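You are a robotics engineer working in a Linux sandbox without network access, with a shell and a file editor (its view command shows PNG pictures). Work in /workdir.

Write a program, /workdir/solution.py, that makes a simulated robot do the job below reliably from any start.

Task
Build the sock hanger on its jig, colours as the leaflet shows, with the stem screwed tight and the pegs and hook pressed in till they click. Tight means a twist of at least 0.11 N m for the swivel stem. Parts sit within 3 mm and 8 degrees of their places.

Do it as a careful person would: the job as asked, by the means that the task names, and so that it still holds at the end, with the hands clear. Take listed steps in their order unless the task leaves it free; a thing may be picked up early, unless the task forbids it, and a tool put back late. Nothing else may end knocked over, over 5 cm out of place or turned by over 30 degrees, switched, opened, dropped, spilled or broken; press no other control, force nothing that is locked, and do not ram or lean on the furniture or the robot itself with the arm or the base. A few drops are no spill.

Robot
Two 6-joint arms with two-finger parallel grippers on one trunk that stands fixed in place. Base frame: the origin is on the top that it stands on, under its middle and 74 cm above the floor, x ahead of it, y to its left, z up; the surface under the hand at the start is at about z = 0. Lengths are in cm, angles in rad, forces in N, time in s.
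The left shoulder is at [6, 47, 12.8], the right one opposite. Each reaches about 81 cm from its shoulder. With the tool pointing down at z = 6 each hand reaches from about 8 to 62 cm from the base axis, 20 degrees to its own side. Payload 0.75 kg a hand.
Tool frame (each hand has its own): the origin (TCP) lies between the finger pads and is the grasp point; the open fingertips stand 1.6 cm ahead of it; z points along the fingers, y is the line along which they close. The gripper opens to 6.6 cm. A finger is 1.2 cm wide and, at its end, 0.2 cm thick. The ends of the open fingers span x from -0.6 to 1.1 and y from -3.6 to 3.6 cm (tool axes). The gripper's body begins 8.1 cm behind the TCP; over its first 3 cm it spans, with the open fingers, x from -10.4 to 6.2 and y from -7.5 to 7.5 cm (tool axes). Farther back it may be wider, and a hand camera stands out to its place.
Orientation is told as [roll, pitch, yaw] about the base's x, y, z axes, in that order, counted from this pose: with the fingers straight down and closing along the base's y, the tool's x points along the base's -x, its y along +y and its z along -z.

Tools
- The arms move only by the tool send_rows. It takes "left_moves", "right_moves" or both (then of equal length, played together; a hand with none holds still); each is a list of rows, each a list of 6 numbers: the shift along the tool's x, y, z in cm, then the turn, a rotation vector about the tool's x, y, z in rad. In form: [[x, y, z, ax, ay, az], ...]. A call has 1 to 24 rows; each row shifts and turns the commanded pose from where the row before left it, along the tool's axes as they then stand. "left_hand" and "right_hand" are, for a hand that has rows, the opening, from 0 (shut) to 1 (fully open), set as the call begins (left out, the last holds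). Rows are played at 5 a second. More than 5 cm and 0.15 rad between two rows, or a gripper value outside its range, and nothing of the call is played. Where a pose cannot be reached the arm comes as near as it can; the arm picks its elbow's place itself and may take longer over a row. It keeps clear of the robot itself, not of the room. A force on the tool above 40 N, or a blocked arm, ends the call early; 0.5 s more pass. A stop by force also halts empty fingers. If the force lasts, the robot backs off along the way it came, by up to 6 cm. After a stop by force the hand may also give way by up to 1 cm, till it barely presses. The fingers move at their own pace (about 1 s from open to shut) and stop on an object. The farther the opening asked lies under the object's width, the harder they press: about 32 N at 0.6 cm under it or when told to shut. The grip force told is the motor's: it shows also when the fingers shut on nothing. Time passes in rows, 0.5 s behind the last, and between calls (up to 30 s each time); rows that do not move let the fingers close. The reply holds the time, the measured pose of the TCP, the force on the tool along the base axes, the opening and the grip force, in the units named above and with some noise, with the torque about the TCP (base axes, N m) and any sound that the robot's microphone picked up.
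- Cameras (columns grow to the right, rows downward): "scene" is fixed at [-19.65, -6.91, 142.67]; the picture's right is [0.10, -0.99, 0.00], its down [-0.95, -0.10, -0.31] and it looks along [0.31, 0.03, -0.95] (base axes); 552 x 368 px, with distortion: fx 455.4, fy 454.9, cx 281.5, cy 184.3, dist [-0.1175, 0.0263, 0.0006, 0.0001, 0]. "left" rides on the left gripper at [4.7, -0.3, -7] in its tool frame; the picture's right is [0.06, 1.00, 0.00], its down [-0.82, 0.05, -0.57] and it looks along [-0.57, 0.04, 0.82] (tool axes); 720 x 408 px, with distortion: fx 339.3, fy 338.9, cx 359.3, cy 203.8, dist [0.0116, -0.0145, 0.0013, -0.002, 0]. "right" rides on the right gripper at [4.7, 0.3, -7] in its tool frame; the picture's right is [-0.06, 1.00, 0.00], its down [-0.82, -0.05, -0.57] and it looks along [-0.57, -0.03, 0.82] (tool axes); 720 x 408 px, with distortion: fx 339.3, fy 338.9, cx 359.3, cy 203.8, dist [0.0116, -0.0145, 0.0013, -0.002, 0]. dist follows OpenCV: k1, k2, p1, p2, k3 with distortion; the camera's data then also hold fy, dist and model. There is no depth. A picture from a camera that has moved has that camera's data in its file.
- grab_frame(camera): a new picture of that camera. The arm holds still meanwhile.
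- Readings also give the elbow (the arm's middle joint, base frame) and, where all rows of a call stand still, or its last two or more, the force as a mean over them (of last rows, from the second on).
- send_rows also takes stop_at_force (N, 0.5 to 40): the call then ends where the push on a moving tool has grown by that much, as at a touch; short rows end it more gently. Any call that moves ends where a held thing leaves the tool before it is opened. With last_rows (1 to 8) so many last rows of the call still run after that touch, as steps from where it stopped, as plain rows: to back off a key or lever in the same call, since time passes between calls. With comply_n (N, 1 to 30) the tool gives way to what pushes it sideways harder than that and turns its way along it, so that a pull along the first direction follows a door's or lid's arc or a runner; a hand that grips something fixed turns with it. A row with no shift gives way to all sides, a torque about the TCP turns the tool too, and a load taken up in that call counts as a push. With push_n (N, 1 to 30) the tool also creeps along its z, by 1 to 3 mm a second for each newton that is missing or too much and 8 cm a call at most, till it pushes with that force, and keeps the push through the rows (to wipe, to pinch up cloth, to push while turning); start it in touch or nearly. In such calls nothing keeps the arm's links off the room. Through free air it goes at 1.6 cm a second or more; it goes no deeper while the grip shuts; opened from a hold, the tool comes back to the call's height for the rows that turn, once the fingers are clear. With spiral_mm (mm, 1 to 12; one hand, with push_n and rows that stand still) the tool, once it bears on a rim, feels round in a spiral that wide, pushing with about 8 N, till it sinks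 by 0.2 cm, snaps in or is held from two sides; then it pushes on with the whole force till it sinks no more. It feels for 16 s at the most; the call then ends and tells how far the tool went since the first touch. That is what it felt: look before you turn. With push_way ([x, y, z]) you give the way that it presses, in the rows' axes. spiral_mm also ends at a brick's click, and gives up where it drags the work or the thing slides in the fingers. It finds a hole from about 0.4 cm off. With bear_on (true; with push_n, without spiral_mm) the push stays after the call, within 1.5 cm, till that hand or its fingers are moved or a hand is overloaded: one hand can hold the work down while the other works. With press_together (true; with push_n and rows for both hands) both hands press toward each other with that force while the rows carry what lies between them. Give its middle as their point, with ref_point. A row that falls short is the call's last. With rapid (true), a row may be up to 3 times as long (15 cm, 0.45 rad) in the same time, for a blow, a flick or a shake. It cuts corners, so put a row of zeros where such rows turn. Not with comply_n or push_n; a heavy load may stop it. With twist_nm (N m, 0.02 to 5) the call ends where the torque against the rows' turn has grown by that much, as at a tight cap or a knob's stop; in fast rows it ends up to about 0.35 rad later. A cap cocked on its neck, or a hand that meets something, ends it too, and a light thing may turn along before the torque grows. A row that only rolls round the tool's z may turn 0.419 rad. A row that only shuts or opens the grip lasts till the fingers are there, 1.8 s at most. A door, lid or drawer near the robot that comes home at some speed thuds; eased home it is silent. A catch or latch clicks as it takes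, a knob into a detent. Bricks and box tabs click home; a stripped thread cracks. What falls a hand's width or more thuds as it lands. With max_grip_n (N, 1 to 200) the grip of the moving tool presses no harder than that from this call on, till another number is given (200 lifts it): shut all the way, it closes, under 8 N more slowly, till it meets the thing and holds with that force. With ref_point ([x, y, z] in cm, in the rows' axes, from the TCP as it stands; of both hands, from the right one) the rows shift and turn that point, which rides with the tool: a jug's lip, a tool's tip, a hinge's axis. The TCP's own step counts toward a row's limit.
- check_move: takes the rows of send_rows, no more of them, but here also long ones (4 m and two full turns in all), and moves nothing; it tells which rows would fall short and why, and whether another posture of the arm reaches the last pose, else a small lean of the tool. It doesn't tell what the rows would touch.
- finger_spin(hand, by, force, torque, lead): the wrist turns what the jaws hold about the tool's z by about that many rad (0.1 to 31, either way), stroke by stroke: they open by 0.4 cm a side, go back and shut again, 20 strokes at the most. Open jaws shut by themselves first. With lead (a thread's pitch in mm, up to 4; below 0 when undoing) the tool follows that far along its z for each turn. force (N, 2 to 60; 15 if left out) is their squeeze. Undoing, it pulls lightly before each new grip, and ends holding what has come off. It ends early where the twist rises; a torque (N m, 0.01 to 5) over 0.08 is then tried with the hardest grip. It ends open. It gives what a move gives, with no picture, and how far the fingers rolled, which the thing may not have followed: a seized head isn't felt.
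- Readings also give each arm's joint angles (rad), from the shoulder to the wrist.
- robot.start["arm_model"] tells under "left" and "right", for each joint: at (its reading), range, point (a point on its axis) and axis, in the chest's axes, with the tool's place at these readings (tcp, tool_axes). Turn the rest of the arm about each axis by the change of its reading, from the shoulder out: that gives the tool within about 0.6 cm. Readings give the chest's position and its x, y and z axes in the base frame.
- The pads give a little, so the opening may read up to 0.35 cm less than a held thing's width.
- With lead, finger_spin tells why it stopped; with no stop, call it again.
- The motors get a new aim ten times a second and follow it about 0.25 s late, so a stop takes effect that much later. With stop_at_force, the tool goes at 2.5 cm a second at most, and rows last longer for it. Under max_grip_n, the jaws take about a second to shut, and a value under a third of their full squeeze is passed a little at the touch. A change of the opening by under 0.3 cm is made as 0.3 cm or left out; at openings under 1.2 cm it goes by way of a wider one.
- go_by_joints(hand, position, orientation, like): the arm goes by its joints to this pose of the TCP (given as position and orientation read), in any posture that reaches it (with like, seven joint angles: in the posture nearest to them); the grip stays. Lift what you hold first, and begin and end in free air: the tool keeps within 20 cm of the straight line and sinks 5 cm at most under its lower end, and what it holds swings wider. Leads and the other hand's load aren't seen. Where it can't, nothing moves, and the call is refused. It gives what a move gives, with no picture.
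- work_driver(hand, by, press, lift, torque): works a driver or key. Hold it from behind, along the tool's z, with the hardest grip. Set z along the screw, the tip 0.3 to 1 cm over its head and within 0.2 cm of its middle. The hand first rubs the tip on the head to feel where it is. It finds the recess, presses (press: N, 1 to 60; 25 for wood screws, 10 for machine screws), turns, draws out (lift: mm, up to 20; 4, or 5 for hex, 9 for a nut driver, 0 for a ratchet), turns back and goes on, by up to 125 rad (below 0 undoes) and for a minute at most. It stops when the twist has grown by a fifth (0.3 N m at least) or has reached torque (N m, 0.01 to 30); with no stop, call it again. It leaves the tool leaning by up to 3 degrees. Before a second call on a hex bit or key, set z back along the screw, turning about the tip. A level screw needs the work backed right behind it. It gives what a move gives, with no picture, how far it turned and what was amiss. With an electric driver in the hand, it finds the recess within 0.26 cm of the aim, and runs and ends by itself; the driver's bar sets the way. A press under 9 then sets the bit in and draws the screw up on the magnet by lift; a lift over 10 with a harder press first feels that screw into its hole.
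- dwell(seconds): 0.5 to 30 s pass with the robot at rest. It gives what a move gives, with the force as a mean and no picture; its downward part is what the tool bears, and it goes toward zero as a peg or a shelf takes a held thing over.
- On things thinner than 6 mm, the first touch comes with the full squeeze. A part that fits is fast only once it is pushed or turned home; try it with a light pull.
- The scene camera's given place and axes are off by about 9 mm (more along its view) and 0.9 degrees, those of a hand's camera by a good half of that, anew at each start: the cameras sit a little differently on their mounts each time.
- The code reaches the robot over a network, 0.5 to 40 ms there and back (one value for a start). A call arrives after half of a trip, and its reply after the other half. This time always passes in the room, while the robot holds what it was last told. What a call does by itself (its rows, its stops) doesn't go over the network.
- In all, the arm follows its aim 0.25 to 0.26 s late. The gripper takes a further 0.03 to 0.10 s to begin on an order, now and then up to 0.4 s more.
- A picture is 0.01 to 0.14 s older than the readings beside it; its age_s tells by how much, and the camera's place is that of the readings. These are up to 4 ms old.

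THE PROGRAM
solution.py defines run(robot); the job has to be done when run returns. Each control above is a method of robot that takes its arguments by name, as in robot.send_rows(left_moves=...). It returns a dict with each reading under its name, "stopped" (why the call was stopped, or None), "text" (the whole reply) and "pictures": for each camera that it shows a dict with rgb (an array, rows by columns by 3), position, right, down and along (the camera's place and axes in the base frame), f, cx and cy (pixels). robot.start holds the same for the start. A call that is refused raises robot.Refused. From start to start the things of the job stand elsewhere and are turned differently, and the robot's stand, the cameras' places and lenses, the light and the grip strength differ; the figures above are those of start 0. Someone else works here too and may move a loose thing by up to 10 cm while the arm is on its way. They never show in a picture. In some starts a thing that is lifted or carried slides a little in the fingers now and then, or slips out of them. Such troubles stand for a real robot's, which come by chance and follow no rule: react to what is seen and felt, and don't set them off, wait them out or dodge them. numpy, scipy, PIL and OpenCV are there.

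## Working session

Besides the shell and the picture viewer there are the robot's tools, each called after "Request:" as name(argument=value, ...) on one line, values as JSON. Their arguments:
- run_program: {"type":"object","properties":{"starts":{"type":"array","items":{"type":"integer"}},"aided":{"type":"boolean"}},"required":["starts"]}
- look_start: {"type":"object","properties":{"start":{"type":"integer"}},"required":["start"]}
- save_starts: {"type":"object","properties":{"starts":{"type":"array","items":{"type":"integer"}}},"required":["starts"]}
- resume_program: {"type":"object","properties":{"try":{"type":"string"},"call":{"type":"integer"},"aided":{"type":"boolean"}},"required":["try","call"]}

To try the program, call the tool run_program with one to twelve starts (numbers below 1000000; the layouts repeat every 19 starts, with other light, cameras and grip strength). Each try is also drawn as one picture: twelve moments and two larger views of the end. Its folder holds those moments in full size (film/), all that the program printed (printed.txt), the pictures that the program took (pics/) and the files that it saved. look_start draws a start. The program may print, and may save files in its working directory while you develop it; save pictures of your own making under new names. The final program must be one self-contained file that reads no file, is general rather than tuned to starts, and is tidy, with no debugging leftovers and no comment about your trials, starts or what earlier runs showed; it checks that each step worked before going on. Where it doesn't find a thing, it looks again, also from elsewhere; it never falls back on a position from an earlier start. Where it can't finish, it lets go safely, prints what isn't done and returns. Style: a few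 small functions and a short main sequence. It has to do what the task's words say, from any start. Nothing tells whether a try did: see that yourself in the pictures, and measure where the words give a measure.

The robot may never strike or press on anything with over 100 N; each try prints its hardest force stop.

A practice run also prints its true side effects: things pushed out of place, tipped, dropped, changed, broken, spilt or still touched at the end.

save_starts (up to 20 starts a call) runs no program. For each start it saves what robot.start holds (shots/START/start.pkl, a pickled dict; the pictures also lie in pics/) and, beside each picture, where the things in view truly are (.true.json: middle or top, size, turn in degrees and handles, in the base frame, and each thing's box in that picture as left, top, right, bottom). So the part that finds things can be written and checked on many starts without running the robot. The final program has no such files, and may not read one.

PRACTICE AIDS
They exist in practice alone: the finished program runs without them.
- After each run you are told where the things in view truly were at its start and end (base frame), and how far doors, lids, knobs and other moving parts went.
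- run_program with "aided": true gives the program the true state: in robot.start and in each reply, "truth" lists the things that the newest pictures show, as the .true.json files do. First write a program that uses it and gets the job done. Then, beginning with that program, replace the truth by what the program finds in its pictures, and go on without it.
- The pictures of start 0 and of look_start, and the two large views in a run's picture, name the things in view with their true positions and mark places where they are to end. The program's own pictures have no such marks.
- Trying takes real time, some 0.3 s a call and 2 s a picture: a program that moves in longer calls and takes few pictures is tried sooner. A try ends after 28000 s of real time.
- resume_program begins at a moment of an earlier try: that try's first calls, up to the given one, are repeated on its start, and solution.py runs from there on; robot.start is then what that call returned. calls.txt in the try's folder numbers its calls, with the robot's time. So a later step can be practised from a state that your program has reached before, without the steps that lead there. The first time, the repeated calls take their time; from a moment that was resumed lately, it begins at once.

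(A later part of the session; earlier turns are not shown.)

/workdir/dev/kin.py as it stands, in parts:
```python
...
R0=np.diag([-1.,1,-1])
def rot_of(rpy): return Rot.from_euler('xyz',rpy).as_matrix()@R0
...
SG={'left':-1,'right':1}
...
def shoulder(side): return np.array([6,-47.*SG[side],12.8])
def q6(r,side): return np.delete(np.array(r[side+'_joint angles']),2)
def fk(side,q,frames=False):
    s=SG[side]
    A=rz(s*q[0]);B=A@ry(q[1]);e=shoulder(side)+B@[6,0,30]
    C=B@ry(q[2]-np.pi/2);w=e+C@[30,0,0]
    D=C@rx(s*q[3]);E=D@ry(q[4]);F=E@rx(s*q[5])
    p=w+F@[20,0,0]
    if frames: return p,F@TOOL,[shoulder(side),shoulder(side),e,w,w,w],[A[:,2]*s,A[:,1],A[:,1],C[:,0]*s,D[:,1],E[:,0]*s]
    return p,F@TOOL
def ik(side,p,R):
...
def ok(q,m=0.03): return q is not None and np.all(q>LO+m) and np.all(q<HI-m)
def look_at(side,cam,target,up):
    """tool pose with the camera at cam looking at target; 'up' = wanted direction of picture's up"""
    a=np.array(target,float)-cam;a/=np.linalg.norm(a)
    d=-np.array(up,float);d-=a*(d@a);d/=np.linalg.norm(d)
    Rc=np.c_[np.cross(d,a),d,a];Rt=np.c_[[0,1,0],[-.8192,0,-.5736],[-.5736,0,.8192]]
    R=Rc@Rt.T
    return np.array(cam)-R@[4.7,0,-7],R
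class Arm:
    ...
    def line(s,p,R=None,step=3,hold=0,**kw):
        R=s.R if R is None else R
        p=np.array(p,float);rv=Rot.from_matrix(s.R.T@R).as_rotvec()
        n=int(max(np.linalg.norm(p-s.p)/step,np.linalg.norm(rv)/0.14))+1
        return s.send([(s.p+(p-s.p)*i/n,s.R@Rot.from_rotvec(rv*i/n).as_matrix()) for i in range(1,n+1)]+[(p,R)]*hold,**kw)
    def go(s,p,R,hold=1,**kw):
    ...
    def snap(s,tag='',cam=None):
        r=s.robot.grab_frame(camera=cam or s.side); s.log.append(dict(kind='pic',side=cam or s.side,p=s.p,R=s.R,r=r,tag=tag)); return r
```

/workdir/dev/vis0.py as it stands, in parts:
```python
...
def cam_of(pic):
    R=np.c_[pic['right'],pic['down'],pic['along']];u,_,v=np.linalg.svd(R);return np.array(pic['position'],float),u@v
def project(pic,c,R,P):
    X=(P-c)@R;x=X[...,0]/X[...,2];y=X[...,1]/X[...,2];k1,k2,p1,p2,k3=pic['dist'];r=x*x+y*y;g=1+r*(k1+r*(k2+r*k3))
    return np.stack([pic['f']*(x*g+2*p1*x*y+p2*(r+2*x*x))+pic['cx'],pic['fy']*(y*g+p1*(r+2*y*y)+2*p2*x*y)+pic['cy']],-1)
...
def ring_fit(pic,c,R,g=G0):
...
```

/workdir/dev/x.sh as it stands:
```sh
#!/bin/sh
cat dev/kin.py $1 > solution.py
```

```bash
cd /workdir; sed -i 's/^G0=.*/G0=dict(Ro=11.5,Ri=6.0,wo=.37,wi=.335,ws=.445,eo=1.4,ei=.975,hub=1.8,z0=7.6,z1=8.33,ze=8.33)/' dev/vis0.py
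cat > tmp/t.py <<'E'
import sys; sys.path.insert(0,'dev')
from vis0 import *
data=[]
for s,ring in((0,[31,0,0]),(2,[36,5,0]),(5,[36,-5,0])):
    log=pickle.load(open(f'runs/004_start{s}/log.pkl','rb'))
    for i,e in enumerate(log):
        if e['kind']!='pic': continue
        pic=e['r']['pictures'][e['side']];c0,R_=cam_of(pic)
        c,R,inf=ring_fit(pic,c0-ring,R_)
        r=log[i-1]['r'];prev=[l for l in log[:i-1] if l['kind']=='move' and l['side']==e['side']][-1]['r']
        pic={k:v for k,v in pic.items() if k!='rgb'}
        data.append(dict(s=s,side=e['side'],pic=pic,c=c,R=R,ring=np.array(ring),inf=inf,c0=c0,R0=R_,q=q6(r,e['side']),qprev=q6(prev,e['side']),p=np.array(r[e['side']+'_position']),Rt=rot_of(r[e['side']+'_orientation']),qcmd=ik(e['side'],e['p'],e['R']),F=r[e['side']+'_mean force']))
pickle.dump(data,open('tmp/ringfits.pkl','wb'))
E
python3 tmp/t.py
cat > dev/errfit.py <<'E'
import sys; sys.path.insert(0,'dev')
from vis0 import *
np.set_printoptions(linewidth=200,suppress=True,precision=2)
data=pickle.load(open('tmp/ringfits.pkl','rb'))
def torques(side,q):
    p,R,O,A=fk(side,q,True)
    ms=[(0.8,1,O[1]+(O[2]-O[1])*.7),(0.75,2,O[2]+(O[3]-O[2])*.62),(0.12,4,O[4]+R[:,2]*5),(0.65,5,p-R[:,2]*10.5-R[:,0]*1.5)]
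    return np.array([sum(A[j]@np.cross((x-O[j])/100,[0,0,-9.81*m]) for m,k,x in ms if k>=j) for j in range(6)])
def rows(d):
    p,R,O,A=fk(d['side'],d['q'],True);c=d['c0'];ref=c+d['R0'][:,2]*20
    # error as a twist at ref
    dR=d['R']@d['R0'].T;w=Rot.from_matrix(dR).as_rotvec();v=d['c']+d['ring']+dR@(ref-c)-ref
    J=np.array([np.r_[np.cross(a,ref-o),a] for o,a in zip(O,A)]).T
    cam=np.array([np.r_[R[:,k],0,0,0] for k in range(3)]+[np.r_[np.cross(R[:,k],ref-c),R[:,k]] for k in range(3)]).T
    base=np.array([np.r_[np.eye(3)[k],0,0,0] for k in range(3)]+[np.r_[np.cross(np.eye(3)[k],ref-O[0]),np.eye(3)[k]] for k in range(3)]).T
    return np.r_[v,w],J,cam,base
if __name__=='__main__':
  for s in(0,2,5):
    for side in SG:
        D=[d for d in data if d['s']==s and d['side']==side]
        print(s,side)
        for name in ('off','off+sag','off+sag+dir','off+sag+sgn','off+sag+sgn+dir','off+sag+sgn+dir+base'):
            Am=[];b=[];W=np.r_[1,1,1,20,20,20]
            for d in D:
                y,J,cam,base=rows(d);t=torques(side,d['q'])
                cols=[cam,J];pr=[.5]*3+[.01]*3+[.05]*6
                if 'sag' in name: cols.append(J*t);pr+=[.03]*6
                if 'sgn' in name: cols.append(J*np.tanh(t/.03));pr+=[.02]*6
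                if 'dir' in name: cols.append(J*np.tanh((d['q']-d['qprev'])/.02));pr+=[.02]*6
                if 'base' in name: cols.append(base);pr+=[.5]*3+[.01]*3
                Am.append(np.hstack(cols)*W[:,None]);b.append(y*W)
            Am=np.vstack(Am);b=np.concatenate(b)
            x=np.linalg.solve(Am.T@Am/.05**2+np.diag(1/np.square(pr)),Am.T@b/.05**2)
            res=(Am@x-b).reshape(-1,6)
            print('  ',name,res.std(0),'' if name not in('off+sag+sgn+dir',) else f'\n     cam {x[:3]} {np.degrees(x[3:6])}\n{np.degrees(x[6:]).reshape(-1,6)}')
E
python3 dev/errfit.py
```

```text
0 left
   off [0.05 0.04 0.09 0.12 0.05 0.02] 
   off+sag [0.05 0.04 0.08 0.1  0.06 0.02] 
   off+sag+dir [0.05 0.04 0.08 0.1  0.06 0.02] 
   off+sag+sgn [0.05 0.04 0.08 0.1  0.06 0.02] 
   off+sag+sgn+dir [0.05 0.04 0.08 0.1  0.06 0.02] 
     cam [-0.31  0.25 -0.17] [ 0.57 -0.35  0.12]
[[ 1.99  0.87  1.96 -4.62 -2.18  1.6 ]
 [ 0.   -0.09 -0.55 -0.27  0.92 -0.65]
 [ 0.    0.14  0.31 -0.05  0.02 -0.02]
 [-0.    0.02  0.04  0.01  0.01  0.03]]
   off+sag+sgn+dir+base [0.03 0.03 0.05 0.06 0.04 0.03] 
0 right
   off [0.04 0.03 0.07 0.08 0.08 0.04] 
   off+sag [0.04 0.03 0.06 0.07 0.08 0.04] 
   off+sag+dir [0.04 0.03 0.06 0.07 0.08 0.04] 
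   off+sag+sgn [0.04 0.03 0.06 0.07 0.08 0.04] 
   off+sag+sgn+dir [0.03 0.03 0.06 0.07 0.08 0.05] 
     cam [-0.18 -0.21 -0.22] [ 0.41 -0.3   0.2 ]
[[-0.93  0.16  1.52  1.13  1.29  1.92]
 [ 0.   -0.07 -0.46 -0.24 -0.08  0.72]
 [ 0.    0.03  0.24  0.07  0.1  -0.14]
 [ 0.01 -0.01 -0.02  0.03 -0.01 -0.05]]
   off+sag+sgn+dir+base [0.02 0.02 0.02 0.05 0.03 0.02] 
2 left
   off [0.08 0.11 0.14 0.08 0.08 0.04] 
   off+sag [0.06 0.09 0.06 0.12 0.07 0.05] 
   off+sag+dir [0.05 0.09 0.06 0.13 0.06 0.05] 
   off+sag+sgn [0.06 0.09 0.06 0.12 0.06 0.05] 
   off+sag+sgn+dir [0.05 0.09 0.06 0.12 0.06 0.05] 
     cam [ 0.34 -0.26 -0.62] [-0.22 -0.72  0.04]
[[ 0.25 -1.45  2.33  1.18 -2.27  0.66]
 [ 0.    0.09 -0.43  0.65  0.34 -0.43]
 [ 0.   -0.23  0.37  0.05  0.01 -0.11]
 [ 0.   -0.01 -0.01  0.03  0.01 -0.02]]
   off+sag+sgn+dir+base [0.03 0.02 0.03 0.05 0.05 0.02] 
2 right
   off [0.02 0.02 0.02 0.04 0.03 0.01] 
   off+sag [0.02 0.02 0.02 0.04 0.03 0.02] 
   off+sag+dir [0.02 0.02 0.02 0.04 0.03 0.02] 
   off+sag+sgn [0.02 0.02 0.02 0.04 0.03 0.02] 
   off+sag+sgn+dir [0.02 0.02 0.02 0.04 0.03 0.02] 
     cam [ 0.91 -0.18 -0.35] [-0.48 -0.12  0.  ]
[[ 0.63 -0.17  1.34 -1.19 -1.06 -0.13]
 [ 0.   -0.01 -0.28  0.12  0.4  -0.09]
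 [ 0.   -0.03  0.21  0.   -0.15 -0.05]
 [ 0.    0.01  0.01 -0.    0.02 -0.01]]
   off+sag+sgn+dir+base [0.02 0.02 0.02 0.04 0.03 0.01] 
5 left
   off [0.04 0.04 0.05 0.05 0.06 0.02] 
   off+sag [0.03 0.03 0.04 0.05 0.05 0.02] 
   off+sag+dir [0.03 0.04 0.04 0.05 0.05 0.02] 
   off+sag+sgn [0.03 0.03 0.04 0.05 0.05 0.02] 
   off+sag+sgn+dir [0.03 0.04 0.04 0.05 0.05 0.02] 
     cam [-0.66  0.17  0.94] [ 0.11  0.3  -0.06]
[[-0.21  0.43 -0.64 -0.21  0.59 -0.98]
 [ 0.   -0.03  0.1  -0.39  0.04  0.27]
 [ 0.    0.07 -0.1  -0.03  0.21 -0.03]
 [-0.01  0.   -0.02 -0.04 -0.03 -0.02]]
   off+sag+sgn+dir+base [0.02 0.02 0.03 0.05 0.04 0.02] 
5 right
   off [0.04 0.03 0.07 0.06 0.07 0.02] 
   off+sag [0.05 0.04 0.07 0.05 0.06 0.03] 
   off+sag+dir [0.05 0.04 0.07 0.05 0.05 0.03] 
   off+sag+sgn [0.05 0.04 0.07 0.05 0.05 0.03] 
   off+sag+sgn+dir [0.05 0.04 0.07 0.05 0.05 0.04] 
     cam [ 0.06  0.01 -1.02] [-0.5   0.07 -0.  ]
[[ 0.01 -0.39 -0.63  0.01 -0.35  1.15]
 [ 0.    0.06  0.31 -0.18  0.1  -0.16]
 [ 0.   -0.06 -0.1  -0.04 -0.08 -0.11]
 [ 0.03 -0.02 -0.03  0.03 -0.   -0.03]]
   off+sag+sgn+dir+base [0.02 0.03 0.04 0.05 0.05 0.01] 
```

```bash
cd /workdir; cat > tmp/t.py <<'E'
import sys; sys.path.insert(0,'dev')
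from errfit import *
for s in(0,2,5):
  for side in SG:
    D=[d for d in data if d['s']==s and d['side']==side]
    E=np.array([d['q']-d['qcmd'] for d in D]);M=np.array([d['q']-d['qprev'] for d in D]);T=np.array([torques(side,d['q']) for d in D])
    out=[]
    for j in range(6):
        m=abs(M[:,j])>.03;A=np.c_[np.sign(M[m,j]),T[m,j],np.ones(m.sum())]
        x=np.linalg.solve(A.T@A+np.diag([0,.01,0]),A.T@E[m,j]);out.append(np.r_[x*1000,1000*(A@x-E[m,j]).std(),T[:,j].mean()])
    print(s,side,' | '.join(' '.join('%.1f'%v for v in o) for o in out))
E
python3 tmp/t.py
cat > dev/e3.py <<'E'
def run(robot):
    log=[];L=Arm(robot,'left',log);Rr=Arm(robot,'right',log)
    import builtins,io,contextlib
    with contextlib.redirect_stdout(open('out.txt','w')):
        Rr.go([28,-30,30],rot_of([0,0,0]))
        L.go([24,8,22],rot_of([0,0,0]))
        p,R=look_at('right',np.array([24,-20,30.]),[24,8,34.],[0,0,1])
        Rr.go(p,R)
        for yaw in (0,-.8,-1.57,-2.4,-3.14,.8,1.57):
            L.go([24,8,22],rot_of([0,0,yaw]),hold=2); L.snap('grip','right')
        L.go([24,8,22],rot_of([0,0,-1.57]),hold=2)
        for h in (.6,.36,0):
            L.line(L.p,hand=h,hold=5); L.snap('grip','right'); L.snap('own')
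        L.line(L.p,hand=1,hold=5);L.snap('own')
        L.go([24,12,25],rot_of([-1.2,0,0]),hold=2); L.snap('grip','right')
        L.go([30,30,22],rot_of([0,0,0]))
        Rr.go([28,-30,30],rot_of([0,0,0]))
        for k in range(4): L.line(L.p,hold=4)
        for d in ([.1,0,0],[0,0,.1],[0,.1,0]):
          for sg in(1,-1):
            for k in range(8): L.line(L.p+np.array(d)*sg*2)
    pickle.dump(log,open('log.pkl','wb'))
E
dev/x.sh dev/e3.py
```

```text
0 left -3.1 0.0 -0.1 2.8 0.0 | -11.3 6.5 -34.8 8.2 6.4 | -11.4 93.9 -355.6 14.5 3.7 | -1.8 -15.6 -1.9 3.1 -0.1 | 2.8 1.6 7.4 9.8 0.1 | -3.8 22.5 -2.3 4.8 0.0
0 right -2.8 0.0 1.9 3.1 0.0 | -11.9 5.7 -30.3 5.1 6.3 | -7.8 8.8 -30.3 6.5 3.8 | -1.8 -16.1 -4.1 3.0 0.1 | -1.7 0.3 0.6 4.7 0.1 | -7.0 -20.1 -0.2 4.5 -0.0
2 left -5.7 0.0 -0.9 2.7 0.0 | -10.6 5.2 -23.8 6.0 6.3 | -9.6 71.2 -267.7 9.1 3.7 | -2.9 -15.7 -1.5 3.1 -0.1 | -0.6 -19.0 5.1 9.2 0.1 | -6.4 20.3 -0.7 4.3 0.0
2 right -3.6 0.0 1.3 3.4 0.0 | -10.9 3.4 -19.8 4.2 7.4 | -3.0 -14.7 56.0 8.1 3.8 | -0.9 -8.4 0.5 2.6 -0.0 | -1.3 -30.4 9.8 5.5 0.2 | -5.9 19.8 -0.1 3.7 0.0
5 left -3.9 0.0 3.3 2.3 0.0 | -11.4 4.0 -8.4 2.8 7.1 | -6.5 37.4 -146.8 5.8 3.8 | -2.6 6.2 -14.7 2.6 -0.1 | -0.4 -5.9 6.5 4.7 0.2 | -3.2 10.6 1.2 4.1 0.0
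5 right -3.8 0.0 1.0 2.7 0.0 | -9.7 4.3 -17.2 3.2 6.5 | -7.5 47.0 -178.8 6.1 3.7 | -1.8 -11.8 -2.4 2.5 0.0 | -1.0 -12.6 5.6 4.3 0.1 | -5.4 6.2 -1.4 4.3 -0.0
```

Request:
run_program(starts=[0])

```text
start 0: the program ran to its end; ended at 96 s after 87 calls; force stops 0; side effects: none; picture: runs/005_start0/film.png
truly, at the start (base frame, cm): hanging peg middle [43.4, 34.9, 0.8], turned -92.0 degrees; hanging peg middle [13.0, -24.4, 0.8], turned -22.0 degrees; hanging peg middle [12.9, 23.8, 0.8], turned -103.0 degrees; hanging peg middle [21.0, -35.3, 0.8], turned 23.0 degrees; hanging peg middle [31.4, -16.2, 0.9], turned -49.0 degrees; hanging peg middle [39.8, 18.0, 0.8], turned 131.0 degrees; hanging peg middle [42.5, -25.7, 0.8], turned 87.0 degrees; hanging peg middle [43.9, 30.4, 0.8], turned -122.0 degrees; hanging peg middle [26.2, 35.1, 0.8], turned -19.0 degrees; hanging peg middle [38.6, -16.4, 0.8], turned -126.0 degrees; hanging peg middle [36.3, 16.3, 0.9], turned -56.0 degrees; hanging peg middle [14.0, -12.8, 0.8], turned -29.0 degrees; swivel stem middle [38.7, 28.0, 10.5], turned -88.0 degrees; swivel hook middle [37.8, -27.0, 12.1], turned -90.0 degrees; hanger ring middle [31.0, 0.0, 8.9], turned -90.0 degrees; peg stand middle [29.5, -27.0, 4.3], turned -90.0 degrees
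truly, at the end (base frame, cm): hanging peg middle [13.0, -24.4, 0.8], turned -22.0 degrees; hanging peg middle [12.9, 23.8, 0.8], turned -103.0 degrees; hanging peg middle [21.0, -35.3, 0.8], turned 23.0 degrees; hanging peg middle [31.4, -16.2, 0.9], turned -49.0 degrees; hanging peg middle [39.8, 18.0, 0.8], turned 131.0 degrees; hanging peg middle [42.5, -25.7, 0.8], turned 87.0 degrees; hanging peg middle [26.2, 35.1, 0.8], turned -19.0 degrees; hanging peg middle [38.6, -16.4, 0.8], turned -126.0 degrees; hanging peg middle [36.3, 16.3, 0.9], turned -56.0 degrees; hanging peg middle [14.0, -12.8, 0.8], turned -29.0 degrees; swivel stem middle [38.7, 28.0, 10.5], turned -88.0 degrees; swivel hook middle [37.8, -27.0, 12.1], turned -90.0 degrees; peg stand middle [30.4, 27.7, 4.3], turned -88.0 degrees; peg stand middle [29.5, -27.0, 4.3], turned -90.0 degrees; hanger ring middle [31.0, 0.0, 8.9], turned -90.0 degrees
```

```bash
cd /workdir; cat > tmp/t.py <<'E'
import sys; sys.path.insert(0,'dev')
from vis0 import *
np.set_printoptions(linewidth=200,suppress=True,precision=2)
log=pickle.load(open('runs/005_start0/log.pkl','rb'))
ims=[e['r']['pictures'][e['side']]['rgb'][:,:,::-1] for e in log if e['kind']=='pic']
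ims=[(255*(i/255.)**.6).astype(np.uint8) for i in ims]
g=[e for e in log if e['kind']=='pic']
print([e['tag'] for e in g])
sel=[0,1,2,3,4,6,9,14,10,12]
cv2.imwrite('tmp/a.png',np.vstack([np.hstack([ims[i] for i in sel[k:k+2]]) for k in range(0,10,2)]))
for e in log[-53:]:
    print(e['p'],e['r']['left_position']-e['p'],((q6(e['r'],'left')-ik('left',e['p'],e['R']))*1000).round())
E
python3 tmp/t.py; grep -n "w [0-5]" runs/005_start0/out.txt
```

```text
['grip', 'grip', 'grip', 'grip', 'grip', 'grip', 'grip', 'grip', 'own', 'grip', 'own', 'grip', 'own', 'own', 'grip']
12:19 left cmd [24.  8. 22.] err [-0.06 -0.   -0.24] [0.005 0.002 0.001] F [0.4, -2.2, 1.0] w 4.0 0.0  
13:22 left cmd [24.  8. 22.] err [-0.08  0.05 -0.22] [0.007 0.002 0.001] F [0.0, 1.1, -0.9] w 2.41 0.1  
14:25 left cmd [24.  8. 22.] err [-0.08  0.05 -0.19] [0.007 0.003 0.001] F [-1.3, 1.0, -1.8] w 0.0 25.0  Traceback (most recent call last):
  File "/workdir/tmp/t.py", line 12, in <module>
    print(e['p'],e['r']['left_position']-e['p'],((q6(e['r'],'left')-ik('left',e['p'],e['R']))*1000).round())
                                                  ~~~~~~~~~~~~~~~~~^~~~~~~~~~~~~~~~~~~~~~~~~
TypeError: unsupported operand type(s) for -: 'float' and 'NoneType'
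```

View /workdir/tmp/a.png

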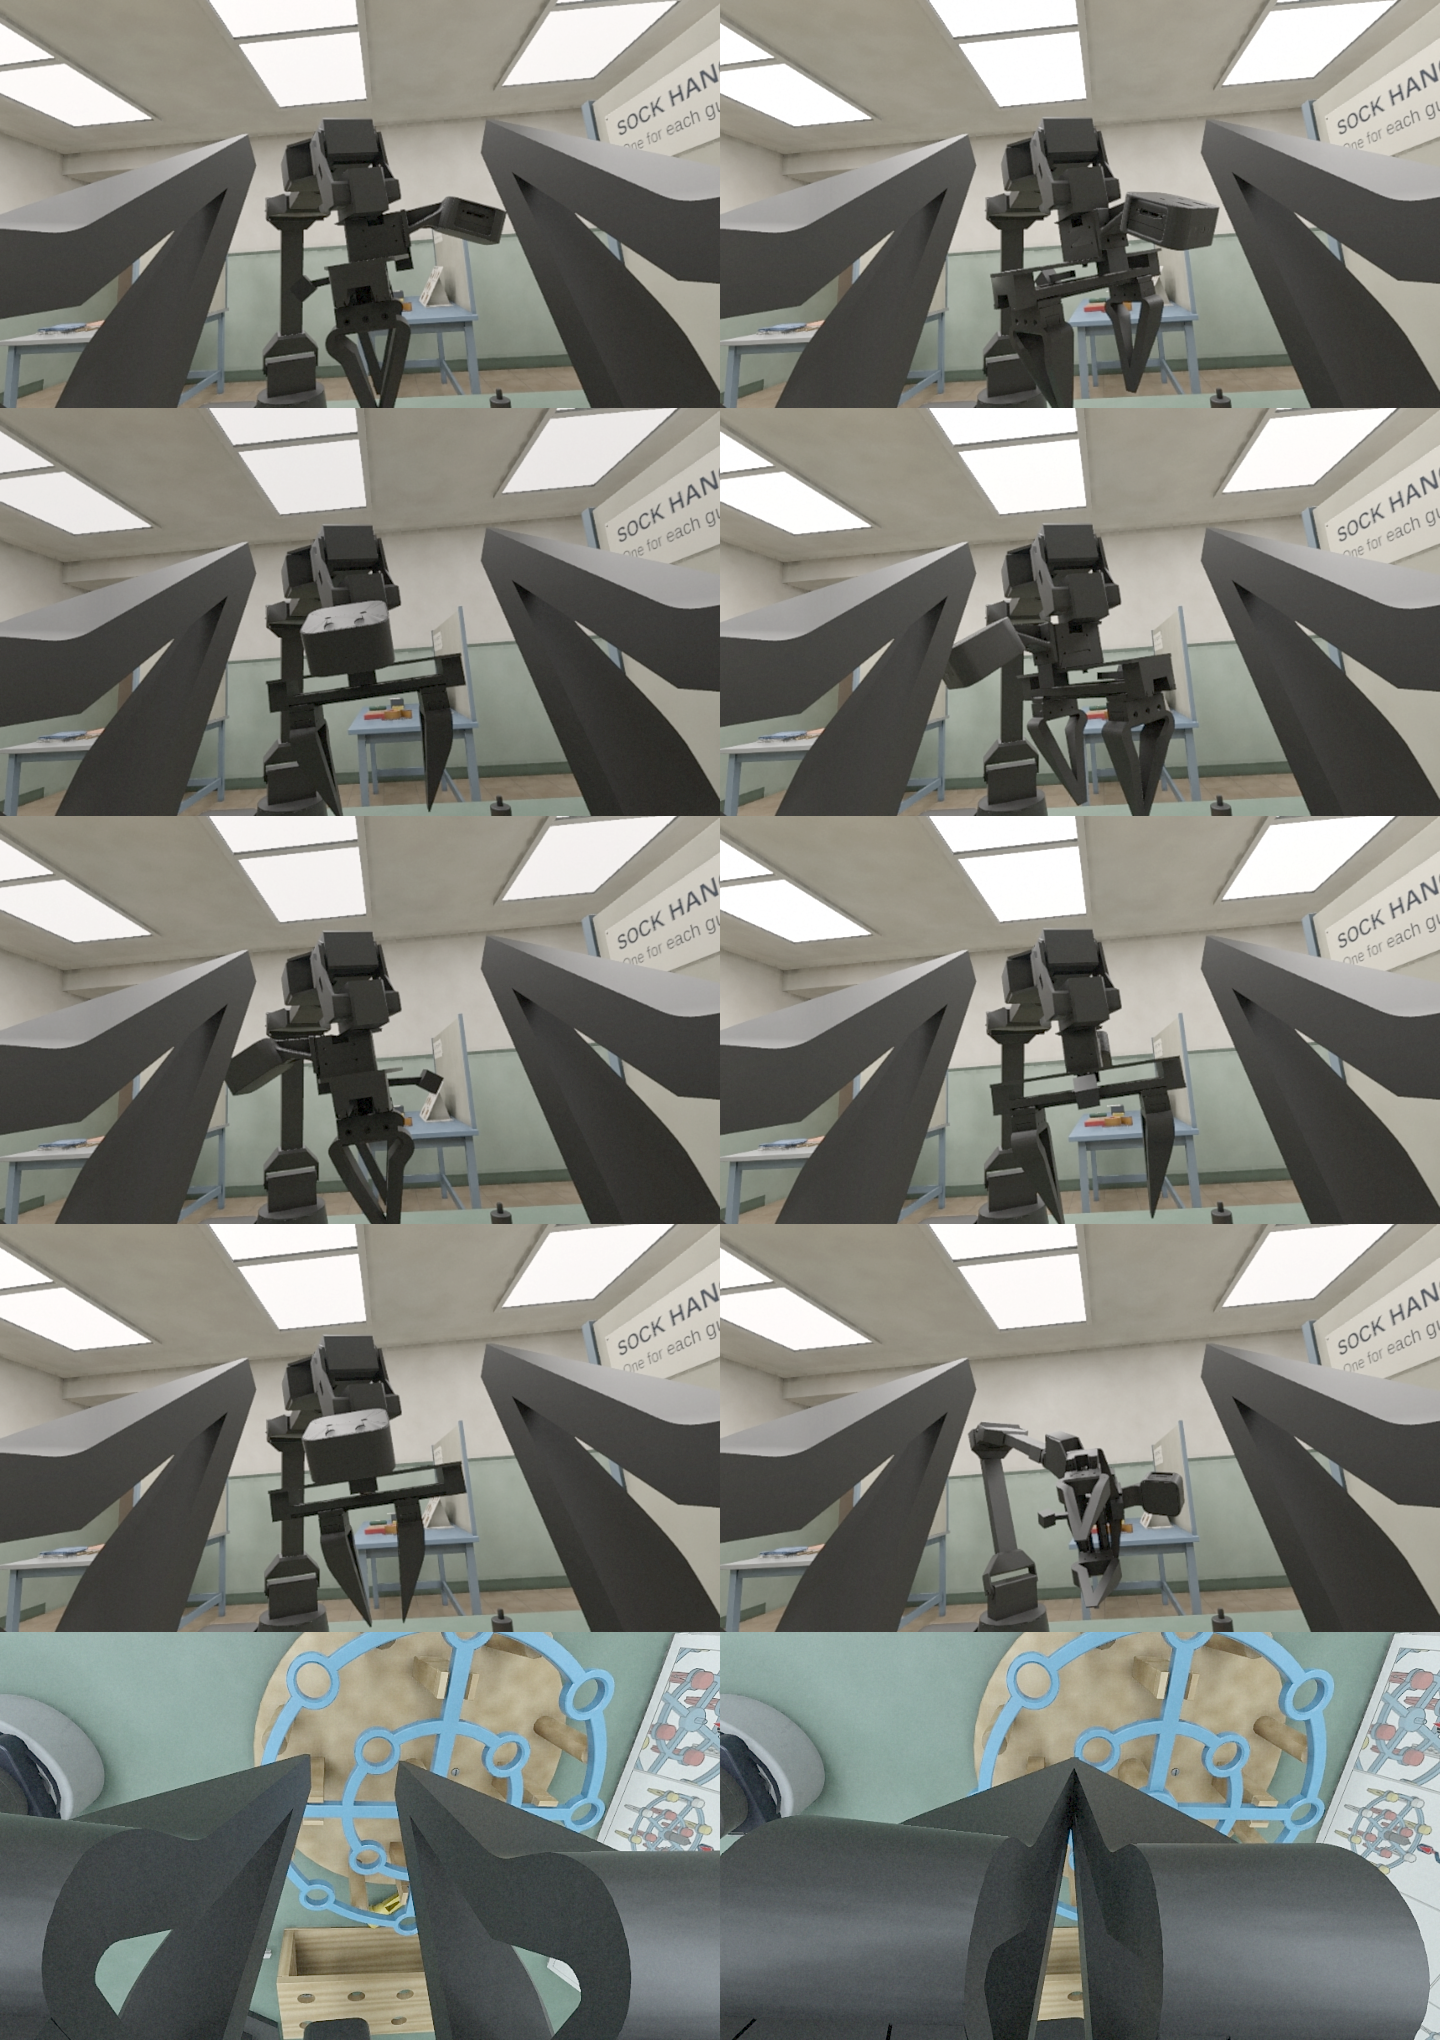

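```bash
cd /workdir; cat > dev/calib0.py <<'E'
import sys; sys.path.insert(0,'dev')
from errfit import *
def model(side,q,x):
    p,R=fk(side,q+x[:6]+x[6:12]*torques(side,q))
    B=Rot.from_rotvec(x[15:18]).as_matrix();s=shoulder(side)
    return s+B@(p-s)+x[12:15],B@R
def q_of(side,p,R): return ik(side,p,R)
def calib(s,side):
    D=[d for d in data if d['s']==s and d['side']==side]
    mc=np.mean([d['Rt'].T@(d['c0']-d['p']) for d in D],0);mR=Rot.from_matrix([d['Rt'].T@d['R0'] for d in D]).mean().as_matrix()
    def cam(q,x):
        p,R=model(side,q,x);return p+R@(mc+x[18:21]),R@Rot.from_rotvec(x[21:24]).as_matrix()@mR
    pr=np.r_[[.05]*6,[.003]*6,[.3]*3,[.005]*3,[.6]*3,[.01]*3]
    Q=[ik(side,d['c0']-d['R0']@mR.T@mc,d['R0']@mR.T) for d in D]
    def f(x):
        o=[]
        for d,q in zip(D,Q):
            c,R=cam(q,x);o+=[*((c+R[:,2]*20-d['c']-d['ring']-d['R'][:,2]*20)/.03),*(Rot.from_matrix(R@d['R'].T).as_rotvec()/.002)]
        return np.r_[o,x/pr]
    r=least_squares(f,np.zeros(24),x_scale=pr);x=r.x
    return dict(x=x,mc=mc,mR=mR,cam=cam,res=r.fun[:-24].reshape(-1,6).std(0),sd=np.sqrt(np.diag(np.linalg.inv(r.jac.T@r.jac))))
if __name__=='__main__':
  for s in (0,2,5):
    for side in SG:
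        c=calib(s,side);x=c['x'];print(s,side,c['mc'],'res',c['res'],'\n  off',np.degrees(x[:6]),'sag',np.degrees(x[6:12]),'base',x[12:15],np.degrees(x[15:18]),'cam',x[18:21],np.degrees(x[21:]))
  print(c['sd'])
E
python3 dev/calib0.py
cat > tmp/t.py <<'E'
import sys; sys.path.insert(0,'dev')
from calib0 import *
C={s:calib(0,s) for s in SG}
log=pickle.load(open('runs/005_start0/log.pkl','rb'))
for e in log[-53:]:
    print(e['p'],e['r']['left_position']-e['p'] if e['side']=='left' else '',((q6(e['r'],'left')-ik('left',e['p'],e['R']))*1000).round() if e['side']=='left' else '')
V=[]
for i,e in enumerate(log):
    if e['kind']=='pic' and e['tag']=='grip':
        r=log[i-1]['r'];pic=e['r']['pictures']['right']
        q={s:ik(s,np.array(r[s+'_position']),rot_of(r[s+'_orientation'])) for s in SG}
        c,R=C['right']['cam'](q['right'],C['right']['x']);p,Rt=model('left',q['left'],C['left']['x'])
        V.append((pic,Rt.T@(c-p),Rt.T@R,r['left_width']))
pickle.dump(V,open('tmp/gripviews.pkl','wb'))
out=[]
for k,plane in((0,'xz'),(4,'xz'),(2,'yz'),(6,'yz')):
    pic,c,R,w=V[k];a=np.arange(-13,13,1/20);z=np.arange(-26,4,1/20);A,Z=np.meshgrid(a,z)
    P=np.stack([A,0*A,Z] if plane=='xz' else [0*A,A,Z],-1)
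    uv=project(pic,c,R,P).astype(np.float32);im=cv2.remap(pic['rgb'][:,:,::-1],uv[...,0],uv[...,1],cv2.INTER_CUBIC);im=(255*(im/255.)**.6).astype(np.uint8)
    for t in range(-12,13,2): cv2.line(im,(260+t*20,0),(260+t*20,600),(0,0,255) if t==0 else (0,200,0))
    for t in range(-26,4,2): cv2.line(im,(0,520+t*20),(520,520+t*20),(0,0,255) if t%10==0 else (0,200,0))
    out.append(im);print(c)
cv2.imwrite('tmp/a.png',np.hstack(out))
E
python3 tmp/t.py
```

```text
0 left [ 4.7  -0.26 -6.96] res [0.99 1.14 1.15 1.47 1.05 0.64] 
  off [ 1.15 -0.21  1.46 -4.3  -1.91  0.84] sag [-0.    0.01 -0.18 -0.19  0.06  0.  ] base [-0.34 -0.55 -0.17] [ 0.2  -0.3  -0.01] cam [-0.35  0.27 -0.14] [ 0.41 -0.2  -0.05]
0 right [ 4.72  0.28 -6.98] res [0.49 0.65 0.9  1.21 0.83 0.31] 
  off [-0.17 -0.16 -0.28  0.81  1.55  2.64] sag [ 0.    0.    0.05 -0.04  0.04 -0.04] base [ 0.52 -0.21 -0.14] [ 0.32  0.24 -0.  ] cam [-0.19 -0.17 -0.25] [ 0.19 -0.32  0.12]
2 left [ 4.71 -0.27 -6.97] res [0.83 0.81 1.14 1.33 1.32 0.38] 
  off [-0.5   0.16 -0.35  1.02 -1.78 -0.08] sag [ 0.    0.02 -0.   -0.02 -0.08 -0.02] base [-0.87 -0.15 -0.33] [-0.5  -0.03  0.01] cam [ 0.4  -0.28 -0.84] [-0.44 -0.77  0.02]
2 right [ 4.73  0.29 -7.  ] res [0.48 0.59 0.81 0.98 0.72 0.29] 
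  off [ 0.45 -0.18  0.66 -1.18 -1.06 -0.29] sag [-0.    0.   -0.1  -0.01 -0.01 -0.04] base [-0.16  0.05 -0.06] [-0.01  0.05  0.  ] cam [ 0.92 -0.17 -0.39] [-0.43 -0.13  0.01]
5 left [ 4.69 -0.24 -6.97] res [0.68 0.66 1.13 1.37 1.16 0.32] 
  off [-0.06  0.08  0.19 -0.27  0.82 -0.8 ] sag [-0.    0.   -0.02 -0.02  0.04 -0.01] base [ 0.23 -0.14 -0.11] [-0.29 -0.09  0.  ] cam [-0.66  0.19  0.96] [0.16 0.26 0.02]
5 right [ 4.72  0.28 -6.99] res [0.56 0.84 1.49 1.21 1.22 0.32] 
  off [ 0.12  0.53 -0.11  0.22 -0.16  1.26] sag [ 0.    0.02  0.04 -0.2   0.05 -0.03] base [ 0.12 -0.15 -0.23] [ 0.33 -0.67  0.  ] cam [ 0.1  -0.   -1.06] [-0.54  0.01  0.05]
[0.01 0.   0.01 0.   0.   0.01 0.   0.   0.   0.   0.   0.   0.05 0.05 0.06 0.   0.   0.   0.01 0.05 0.04 0.   0.   0.01]
[ 28. -30.  30.]  
[30. 30. 22.] [-0.26 -0.03 -0.06] [ -3.  -6.   8.  14.  -2. -16.]
[30. 30. 22.] [-0.24 -0.03 -0.04] [ -3.  -6.   7.  14.  -2. -16.]
[30. 30. 22.] [-0.23 -0.04 -0.03] [ -3.  -4.   7.  14.  -2. -16.]
[30. 30. 22.] [-0.22 -0.03 -0.04] [ -3.  -4.   7.  14.  -2. -14.]
[30.2 30.  22. ] [-0.35 -0.01 -0.16] [ -3.  -6.  11.  14.  -2. -10.]
[30.4 30.  22. ] [-0.4   0.08 -0.22] [-3. -6. 16. 14. -2. -7.]
[30.6 30.  22. ] [-0.48  0.15 -0.23] [-5. -9. 19. 14. -2. -8.]
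[30.8 30.  22. ] [-0.47  0.07 -0.21] [ -2. -10.  18.  14.  -2.  -8.]
[31. 30. 22.] [-0.41  0.04 -0.16] [-2. -8. 14. 14. -2. -7.]
[31.2 30.  22. ] [-0.43 -0.02 -0.19] [-0. -9. 14. 14. -2. -5.]
[31.4 30.  22. ] [-0.43  0.   -0.17] [-2. -9. 15. 14. -3. -7.]
[31.6 30.  22. ] [-0.44  0.05 -0.18] [ -1. -10.  16.  14.  -3.  -7.]
[31.4 30.  22. ] [-0.23  0.05 -0.16] [ -7.  -4.  10.  14.  -3. -11.]
[31.2 30.  22. ] [-0.02  0.05 -0.16] [-10.   1.   4.  14.  -2. -14.]
[31. 30. 22.] [ 0.16  0.03 -0.15] [-12.   7.  -1.  14.  -2. -18.]
[30.8 30.  22. ] [ 0.16 -0.02 -0.09] [-11.   7.  -3.  14.  -2. -16.]
[30.6 30.  22. ] [ 0.18  0.01 -0.04] [-13.   6.  -4.  14.  -2. -19.]
[30.4 30.  22. ] [ 0.2   0.02 -0.11] [-14.   8.  -3.  14.  -4. -19.]
[30.2 30.  22. ] [ 0.22  0.04 -0.08] [-13.   6.  -3.  14.  -4. -19.]
[30. 30. 22.] [ 0.25 -0.03 -0.02] [-12.   7.  -6.  14.  -2. -17.]
[30.  30.  22.2] [ 0.09  0.09 -0.18] [-12.   5.   1.  14.  -2. -16.]
[30.  30.  22.4] [ 0.01  0.13 -0.36] [-12.   5.   7.  14.  -4. -16.]
[30.  30.  22.6] [-0.09  0.19 -0.52] [-12.   5.  14.  14.  -4. -16.]
[30.  30.  22.8] [-0.15  0.23 -0.6 ] [-12.   3.  17.  14.  -5. -16.]
[30. 30. 23.] [-0.14  0.21 -0.53] [-12.   4.  15.  14.  -5. -16.]
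[30.  30.  23.2] [-0.09  0.22 -0.55] [-12.   4.  16.  14.  -6. -16.]
[30.  30.  23.4] [-0.04  0.17 -0.4 ] [-12.   4.  11.  14.  -4. -16.]
[30.  30.  23.6] [-0.06  0.18 -0.49] [-12.   4.  14.  14.  -5. -16.]
[30.  30.  23.4] [-0.01  0.14 -0.28] [-12.   4.   5.  14.  -0. -16.]
[30.  30.  23.2] [ 0.08  0.06 -0.06] [-10.   4.  -2.  14.  -1. -14.]
[30. 30. 23.] [0.1  0.   0.05] [-10.   4.  -4.  14.   1. -14.]
[30.  30.  22.8] [0.09 0.   0.07] [-10.   3.  -4.  14.   1. -14.]
[30.  30.  22.6] [ 0.09 -0.01  0.04] [-10.   3.  -3.  14.   0. -14.]
[30.  30.  22.4] [ 0.12 -0.05  0.1 ] [-10.   3.  -5.  14.   0. -14.]
[30.  30.  22.2] [ 0.12 -0.02  0.09] [-10.   3.  -4.  14.  -0. -14.]
[30. 30. 22.] [ 0.08 -0.02  0.13] [-10.   3.  -6.  14.   1. -14.]
[30.  30.2 22. ] [ 0.03 -0.17 -0.  ] [-5.  6. -3. 14. -1. -9.]
[30.  30.4 22. ] [-0.02 -0.13 -0.03] [-5.  3. -0. 14. -1. -8.]
[30.  30.6 22. ] [ 0.02 -0.23 -0.01] [-2.  5. -4. 14. -1. -7.]
[30.  30.8 22. ] [ 0.05 -0.24 -0.02] [-4.  7. -6. 14. -1. -9.]
[30. 31. 22.] [ 0.03 -0.27  0.01] [-2.  5. -6. 14. -1. -7.]
[30.  31.2 22. ] [ 0.09 -0.2   0.08] [-4.  6. -7. 14. -1. -8.]
[30.  31.4 22. ] [ 0.06 -0.27  0.06] [-2.  5. -8. 14. -1. -5.]
[30.  31.6 22. ] [ 0.05 -0.24  0.07] [-3.  4. -6. 14. -1. -6.]
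[30.  31.4 22. ] [ 0.03 -0.03  0.04] [ -9.   0.  -3.  14.  -1. -12.]
[30.  31.2 22. ] [0.01 0.15 0.04] [-13.  -3.   3.  14.  -1. -18.]
[30. 31. 22.] [-0.09  0.2   0.04] [-14.  -7.   6.  14.  -1. -17.]
[30.  30.8 22. ] [-0.14  0.31  0.01] [-15.  -9.   8.  14.  -1. -20.]
[30.  30.6 22. ] [-0.18  0.36 -0.11] [-14.  -7.  11.  14.  -1. -20.]
[30.  30.4 22. ] [-0.24  0.33 -0.16] [-13.  -7.  14.  14.  -1. -19.]
[30.  30.2 22. ] [-0.29  0.29 -0.12] [-11. -10.  14.  14.  -1. -16.]
[30. 30. 22.] [-0.21  0.33 -0.12] [-14.  -7.  12.  12.  -0. -17.]
[ -1.9  -27.87  -9.74]
[ 1.58 27.98 -9.64]
[-27.96   1.67  -9.75]
[27.99 -2.17 -9.42]
```

View /workdir/tmp/a.png

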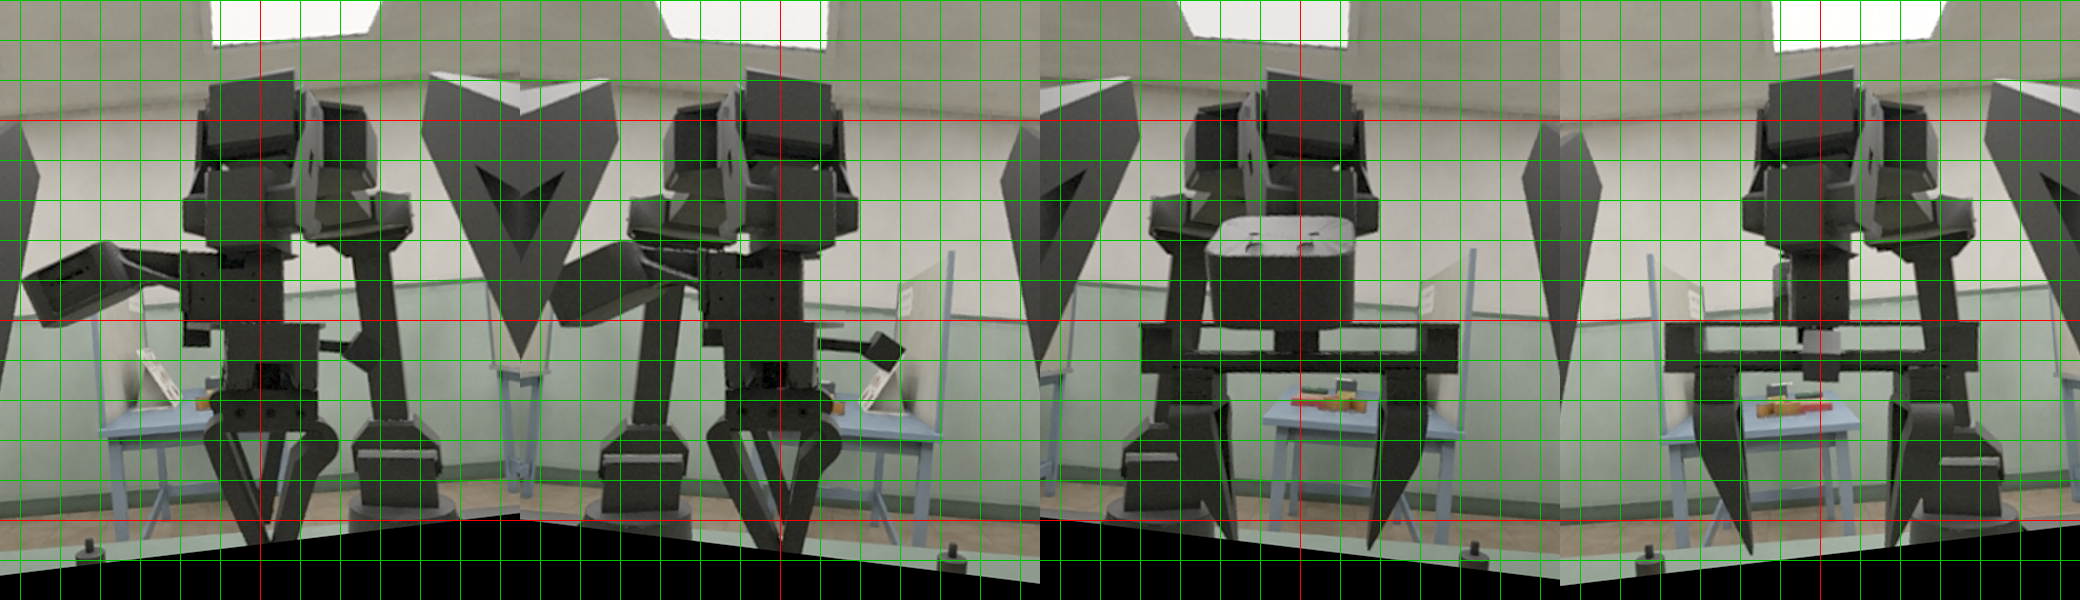

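```bash
cd /workdir
cat > dev/e4.py <<'E'
def run(robot):
    log=[];L=Arm(robot,'left',log);Rr=Arm(robot,'right',log)
    import contextlib
    rng=np.random.default_rng(2)
    with contextlib.redirect_stdout(open('out.txt','w')):
        for A,p in((Rr,[28,-30,30]),(L,[28,20,28])):
            A.go(p,rot_of([0,0,0]))
            q=ik(A.side,A.p,A.R)
            r=robot.go_by_joints(hand=A.side,position=p,orientation=[0,0,0],like=np.insert(q,2,0).tolist());print(r['text'])
        for A in (L,Rr):
            q=ik(A.side,A.p,A.R);q0=q.copy()
            for k in range(40):
                q=q0+rng.uniform(-1,1,6)*[.06,.06,.06,.2,.2,.2]+(k//10)*np.array([0,.05,-.1,0.2,-.25,.3])
                A.go(*fk(A.side,q),hold=0);log[-1]['kind']='db'
            A.go(*fk(A.side,q0))
        def views(A,target,dist,n,zmin,lean=-.45):
            k=0
            for _ in range(5000):
                yaw=rng.uniform(-np.pi,np.pi);el=rng.uniform(.15,1.5);u=np.array([np.cos(yaw),np.sin(yaw),0])
                cam=target+dist*(np.sin(el)*np.array([0,0,1])+np.cos(el)*u)
                p,R=look_at(A.side,cam,target,[0,0,1] if rng.random()<.5 else [*rng.normal(size=2),0]);
                p=p+R@[-1.5,0,-1]
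                q=ik(A.side,p,R)
                if not ok(q,.08) or R[2,2]>lean or q[4]<.3: continue
                pts=np.array([[0,4,1.6],[0,-4,1.6],[-11,0,-10],[0,7.5,-7.5],[0,-7.5,-7.5],[6,0,-7]])
                W=p+pts@R.T
                if W[:,2].min()<zmin or W[:,0].max()>52 or (zmin<10 and ((W[:,0]>17)&(W[:,2]<11)).any()) or abs(W[:,1]).max()>39 or W[:,0].min()<3: continue
                up=p+[0,0,26-p[2]]
                if not ok(ik(A.side,up,R)) or not ok(ik(A.side,np.r_[A.p[:2],26],A.R)): continue
                A.line(np.r_[A.p[:2],26]);A.go(up,R);A.line(p,hold=2);A.snap('part');k+=1
                if k==n: break
        views(L,np.array([12.9,23.8,.8]),15,7,3)
        views(L,np.array([38.7,28,11]),16,5,15,0)
        L.line(np.r_[L.p[:2],26]);L.go([28,35,30],rot_of([0,0,0]))
        views(Rr,np.array([14,-12.8,.8]),15,7,3)
        views(Rr,np.array([37.8,-27,12]),19,6,18,0)
    pickle.dump(log,open('log.pkl','wb'))
E
dev/x.sh dev/e4.py
```

```text
(no output)
```

Request:
run_program(starts=[0])

```text
start 0: the program ran to its end; ended at 301 s after 194 calls; force stops 0; side effects: none; picture: runs/006_start0/film.png
truly, at the start (base frame, cm): hanging peg middle [43.4, 34.9, 0.8], turned -92.0 degrees; hanging peg middle [13.0, -24.4, 0.8], turned -22.0 degrees; hanging peg middle [12.9, 23.8, 0.8], turned -103.0 degrees; hanging peg middle [21.0, -35.3, 0.8], turned 23.0 degrees; hanging peg middle [31.4, -16.2, 0.9], turned -49.0 degrees; hanging peg middle [39.8, 18.0, 0.8], turned 131.0 degrees; hanging peg middle [42.5, -25.7, 0.8], turned 87.0 degrees; hanging peg middle [43.9, 30.4, 0.8], turned -122.0 degrees; hanging peg middle [26.2, 35.1, 0.8], turned -19.0 degrees; hanging peg middle [38.6, -16.4, 0.8],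 turned -126.0 degrees; hanging peg middle [36.3, 16.3, 0.9], turned -56.0 degrees; hanging peg middle [14.0, -12.8, 0.8], turned -29.0 degrees; swivel stem middle [38.7, 28.0, 10.5], turned -88.0 degrees; swivel hook middle [37.8, -27.0, 12.1], turned -90.0 degrees; hanger ring middle [31.0, 0.0, 8.9], turned -90.0 degrees; peg stand middle [29.5, -27.0, 4.3], turned -90.0 degrees
truly, at the end (base frame, cm): hanging peg middle [43.4, 34.9, 0.8], turned -92.0 degrees; hanging peg middle [13.0, -24.4, 0.8], turned -22.0 degrees; hanging peg middle [12.9, 23.8, 0.8], turned -103.0 degrees; hanging peg middle [21.0, -35.3, 0.8], turned 23.0 degrees; hanging peg middle [31.4, -16.2, 0.9], turned -49.0 degrees; hanging peg middle [39.8, 18.0, 0.8], turned 131.0 degrees; hanging peg middle [42.5, -25.7, 0.8], turned 87.0 degrees; hanging peg middle [43.9, 30.4, 0.8], turned -122.0 degrees; hanging peg middle [26.2, 35.1, 0.8], turned -19.0 degrees; hanging peg middle [38.6, -16.4, 0.8], turned -126.0 degrees; hanging peg middle [36.3, 16.3, 0.9], turned -56.0 degrees; hanging peg middle [14.0, -12.8, 0.8], turned -29.0 degrees; swivel stem middle [38.7, 28.0, 10.5], turned -88.0 degrees; swivel hook middle [37.8, -27.0, 12.1], turned -90.0 degrees; peg stand middle [29.5, -27.0, 4.3], turned -90.0 degrees; peg stand middle [30.4, 27.7, 4.3], turned -88.0 degrees
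```

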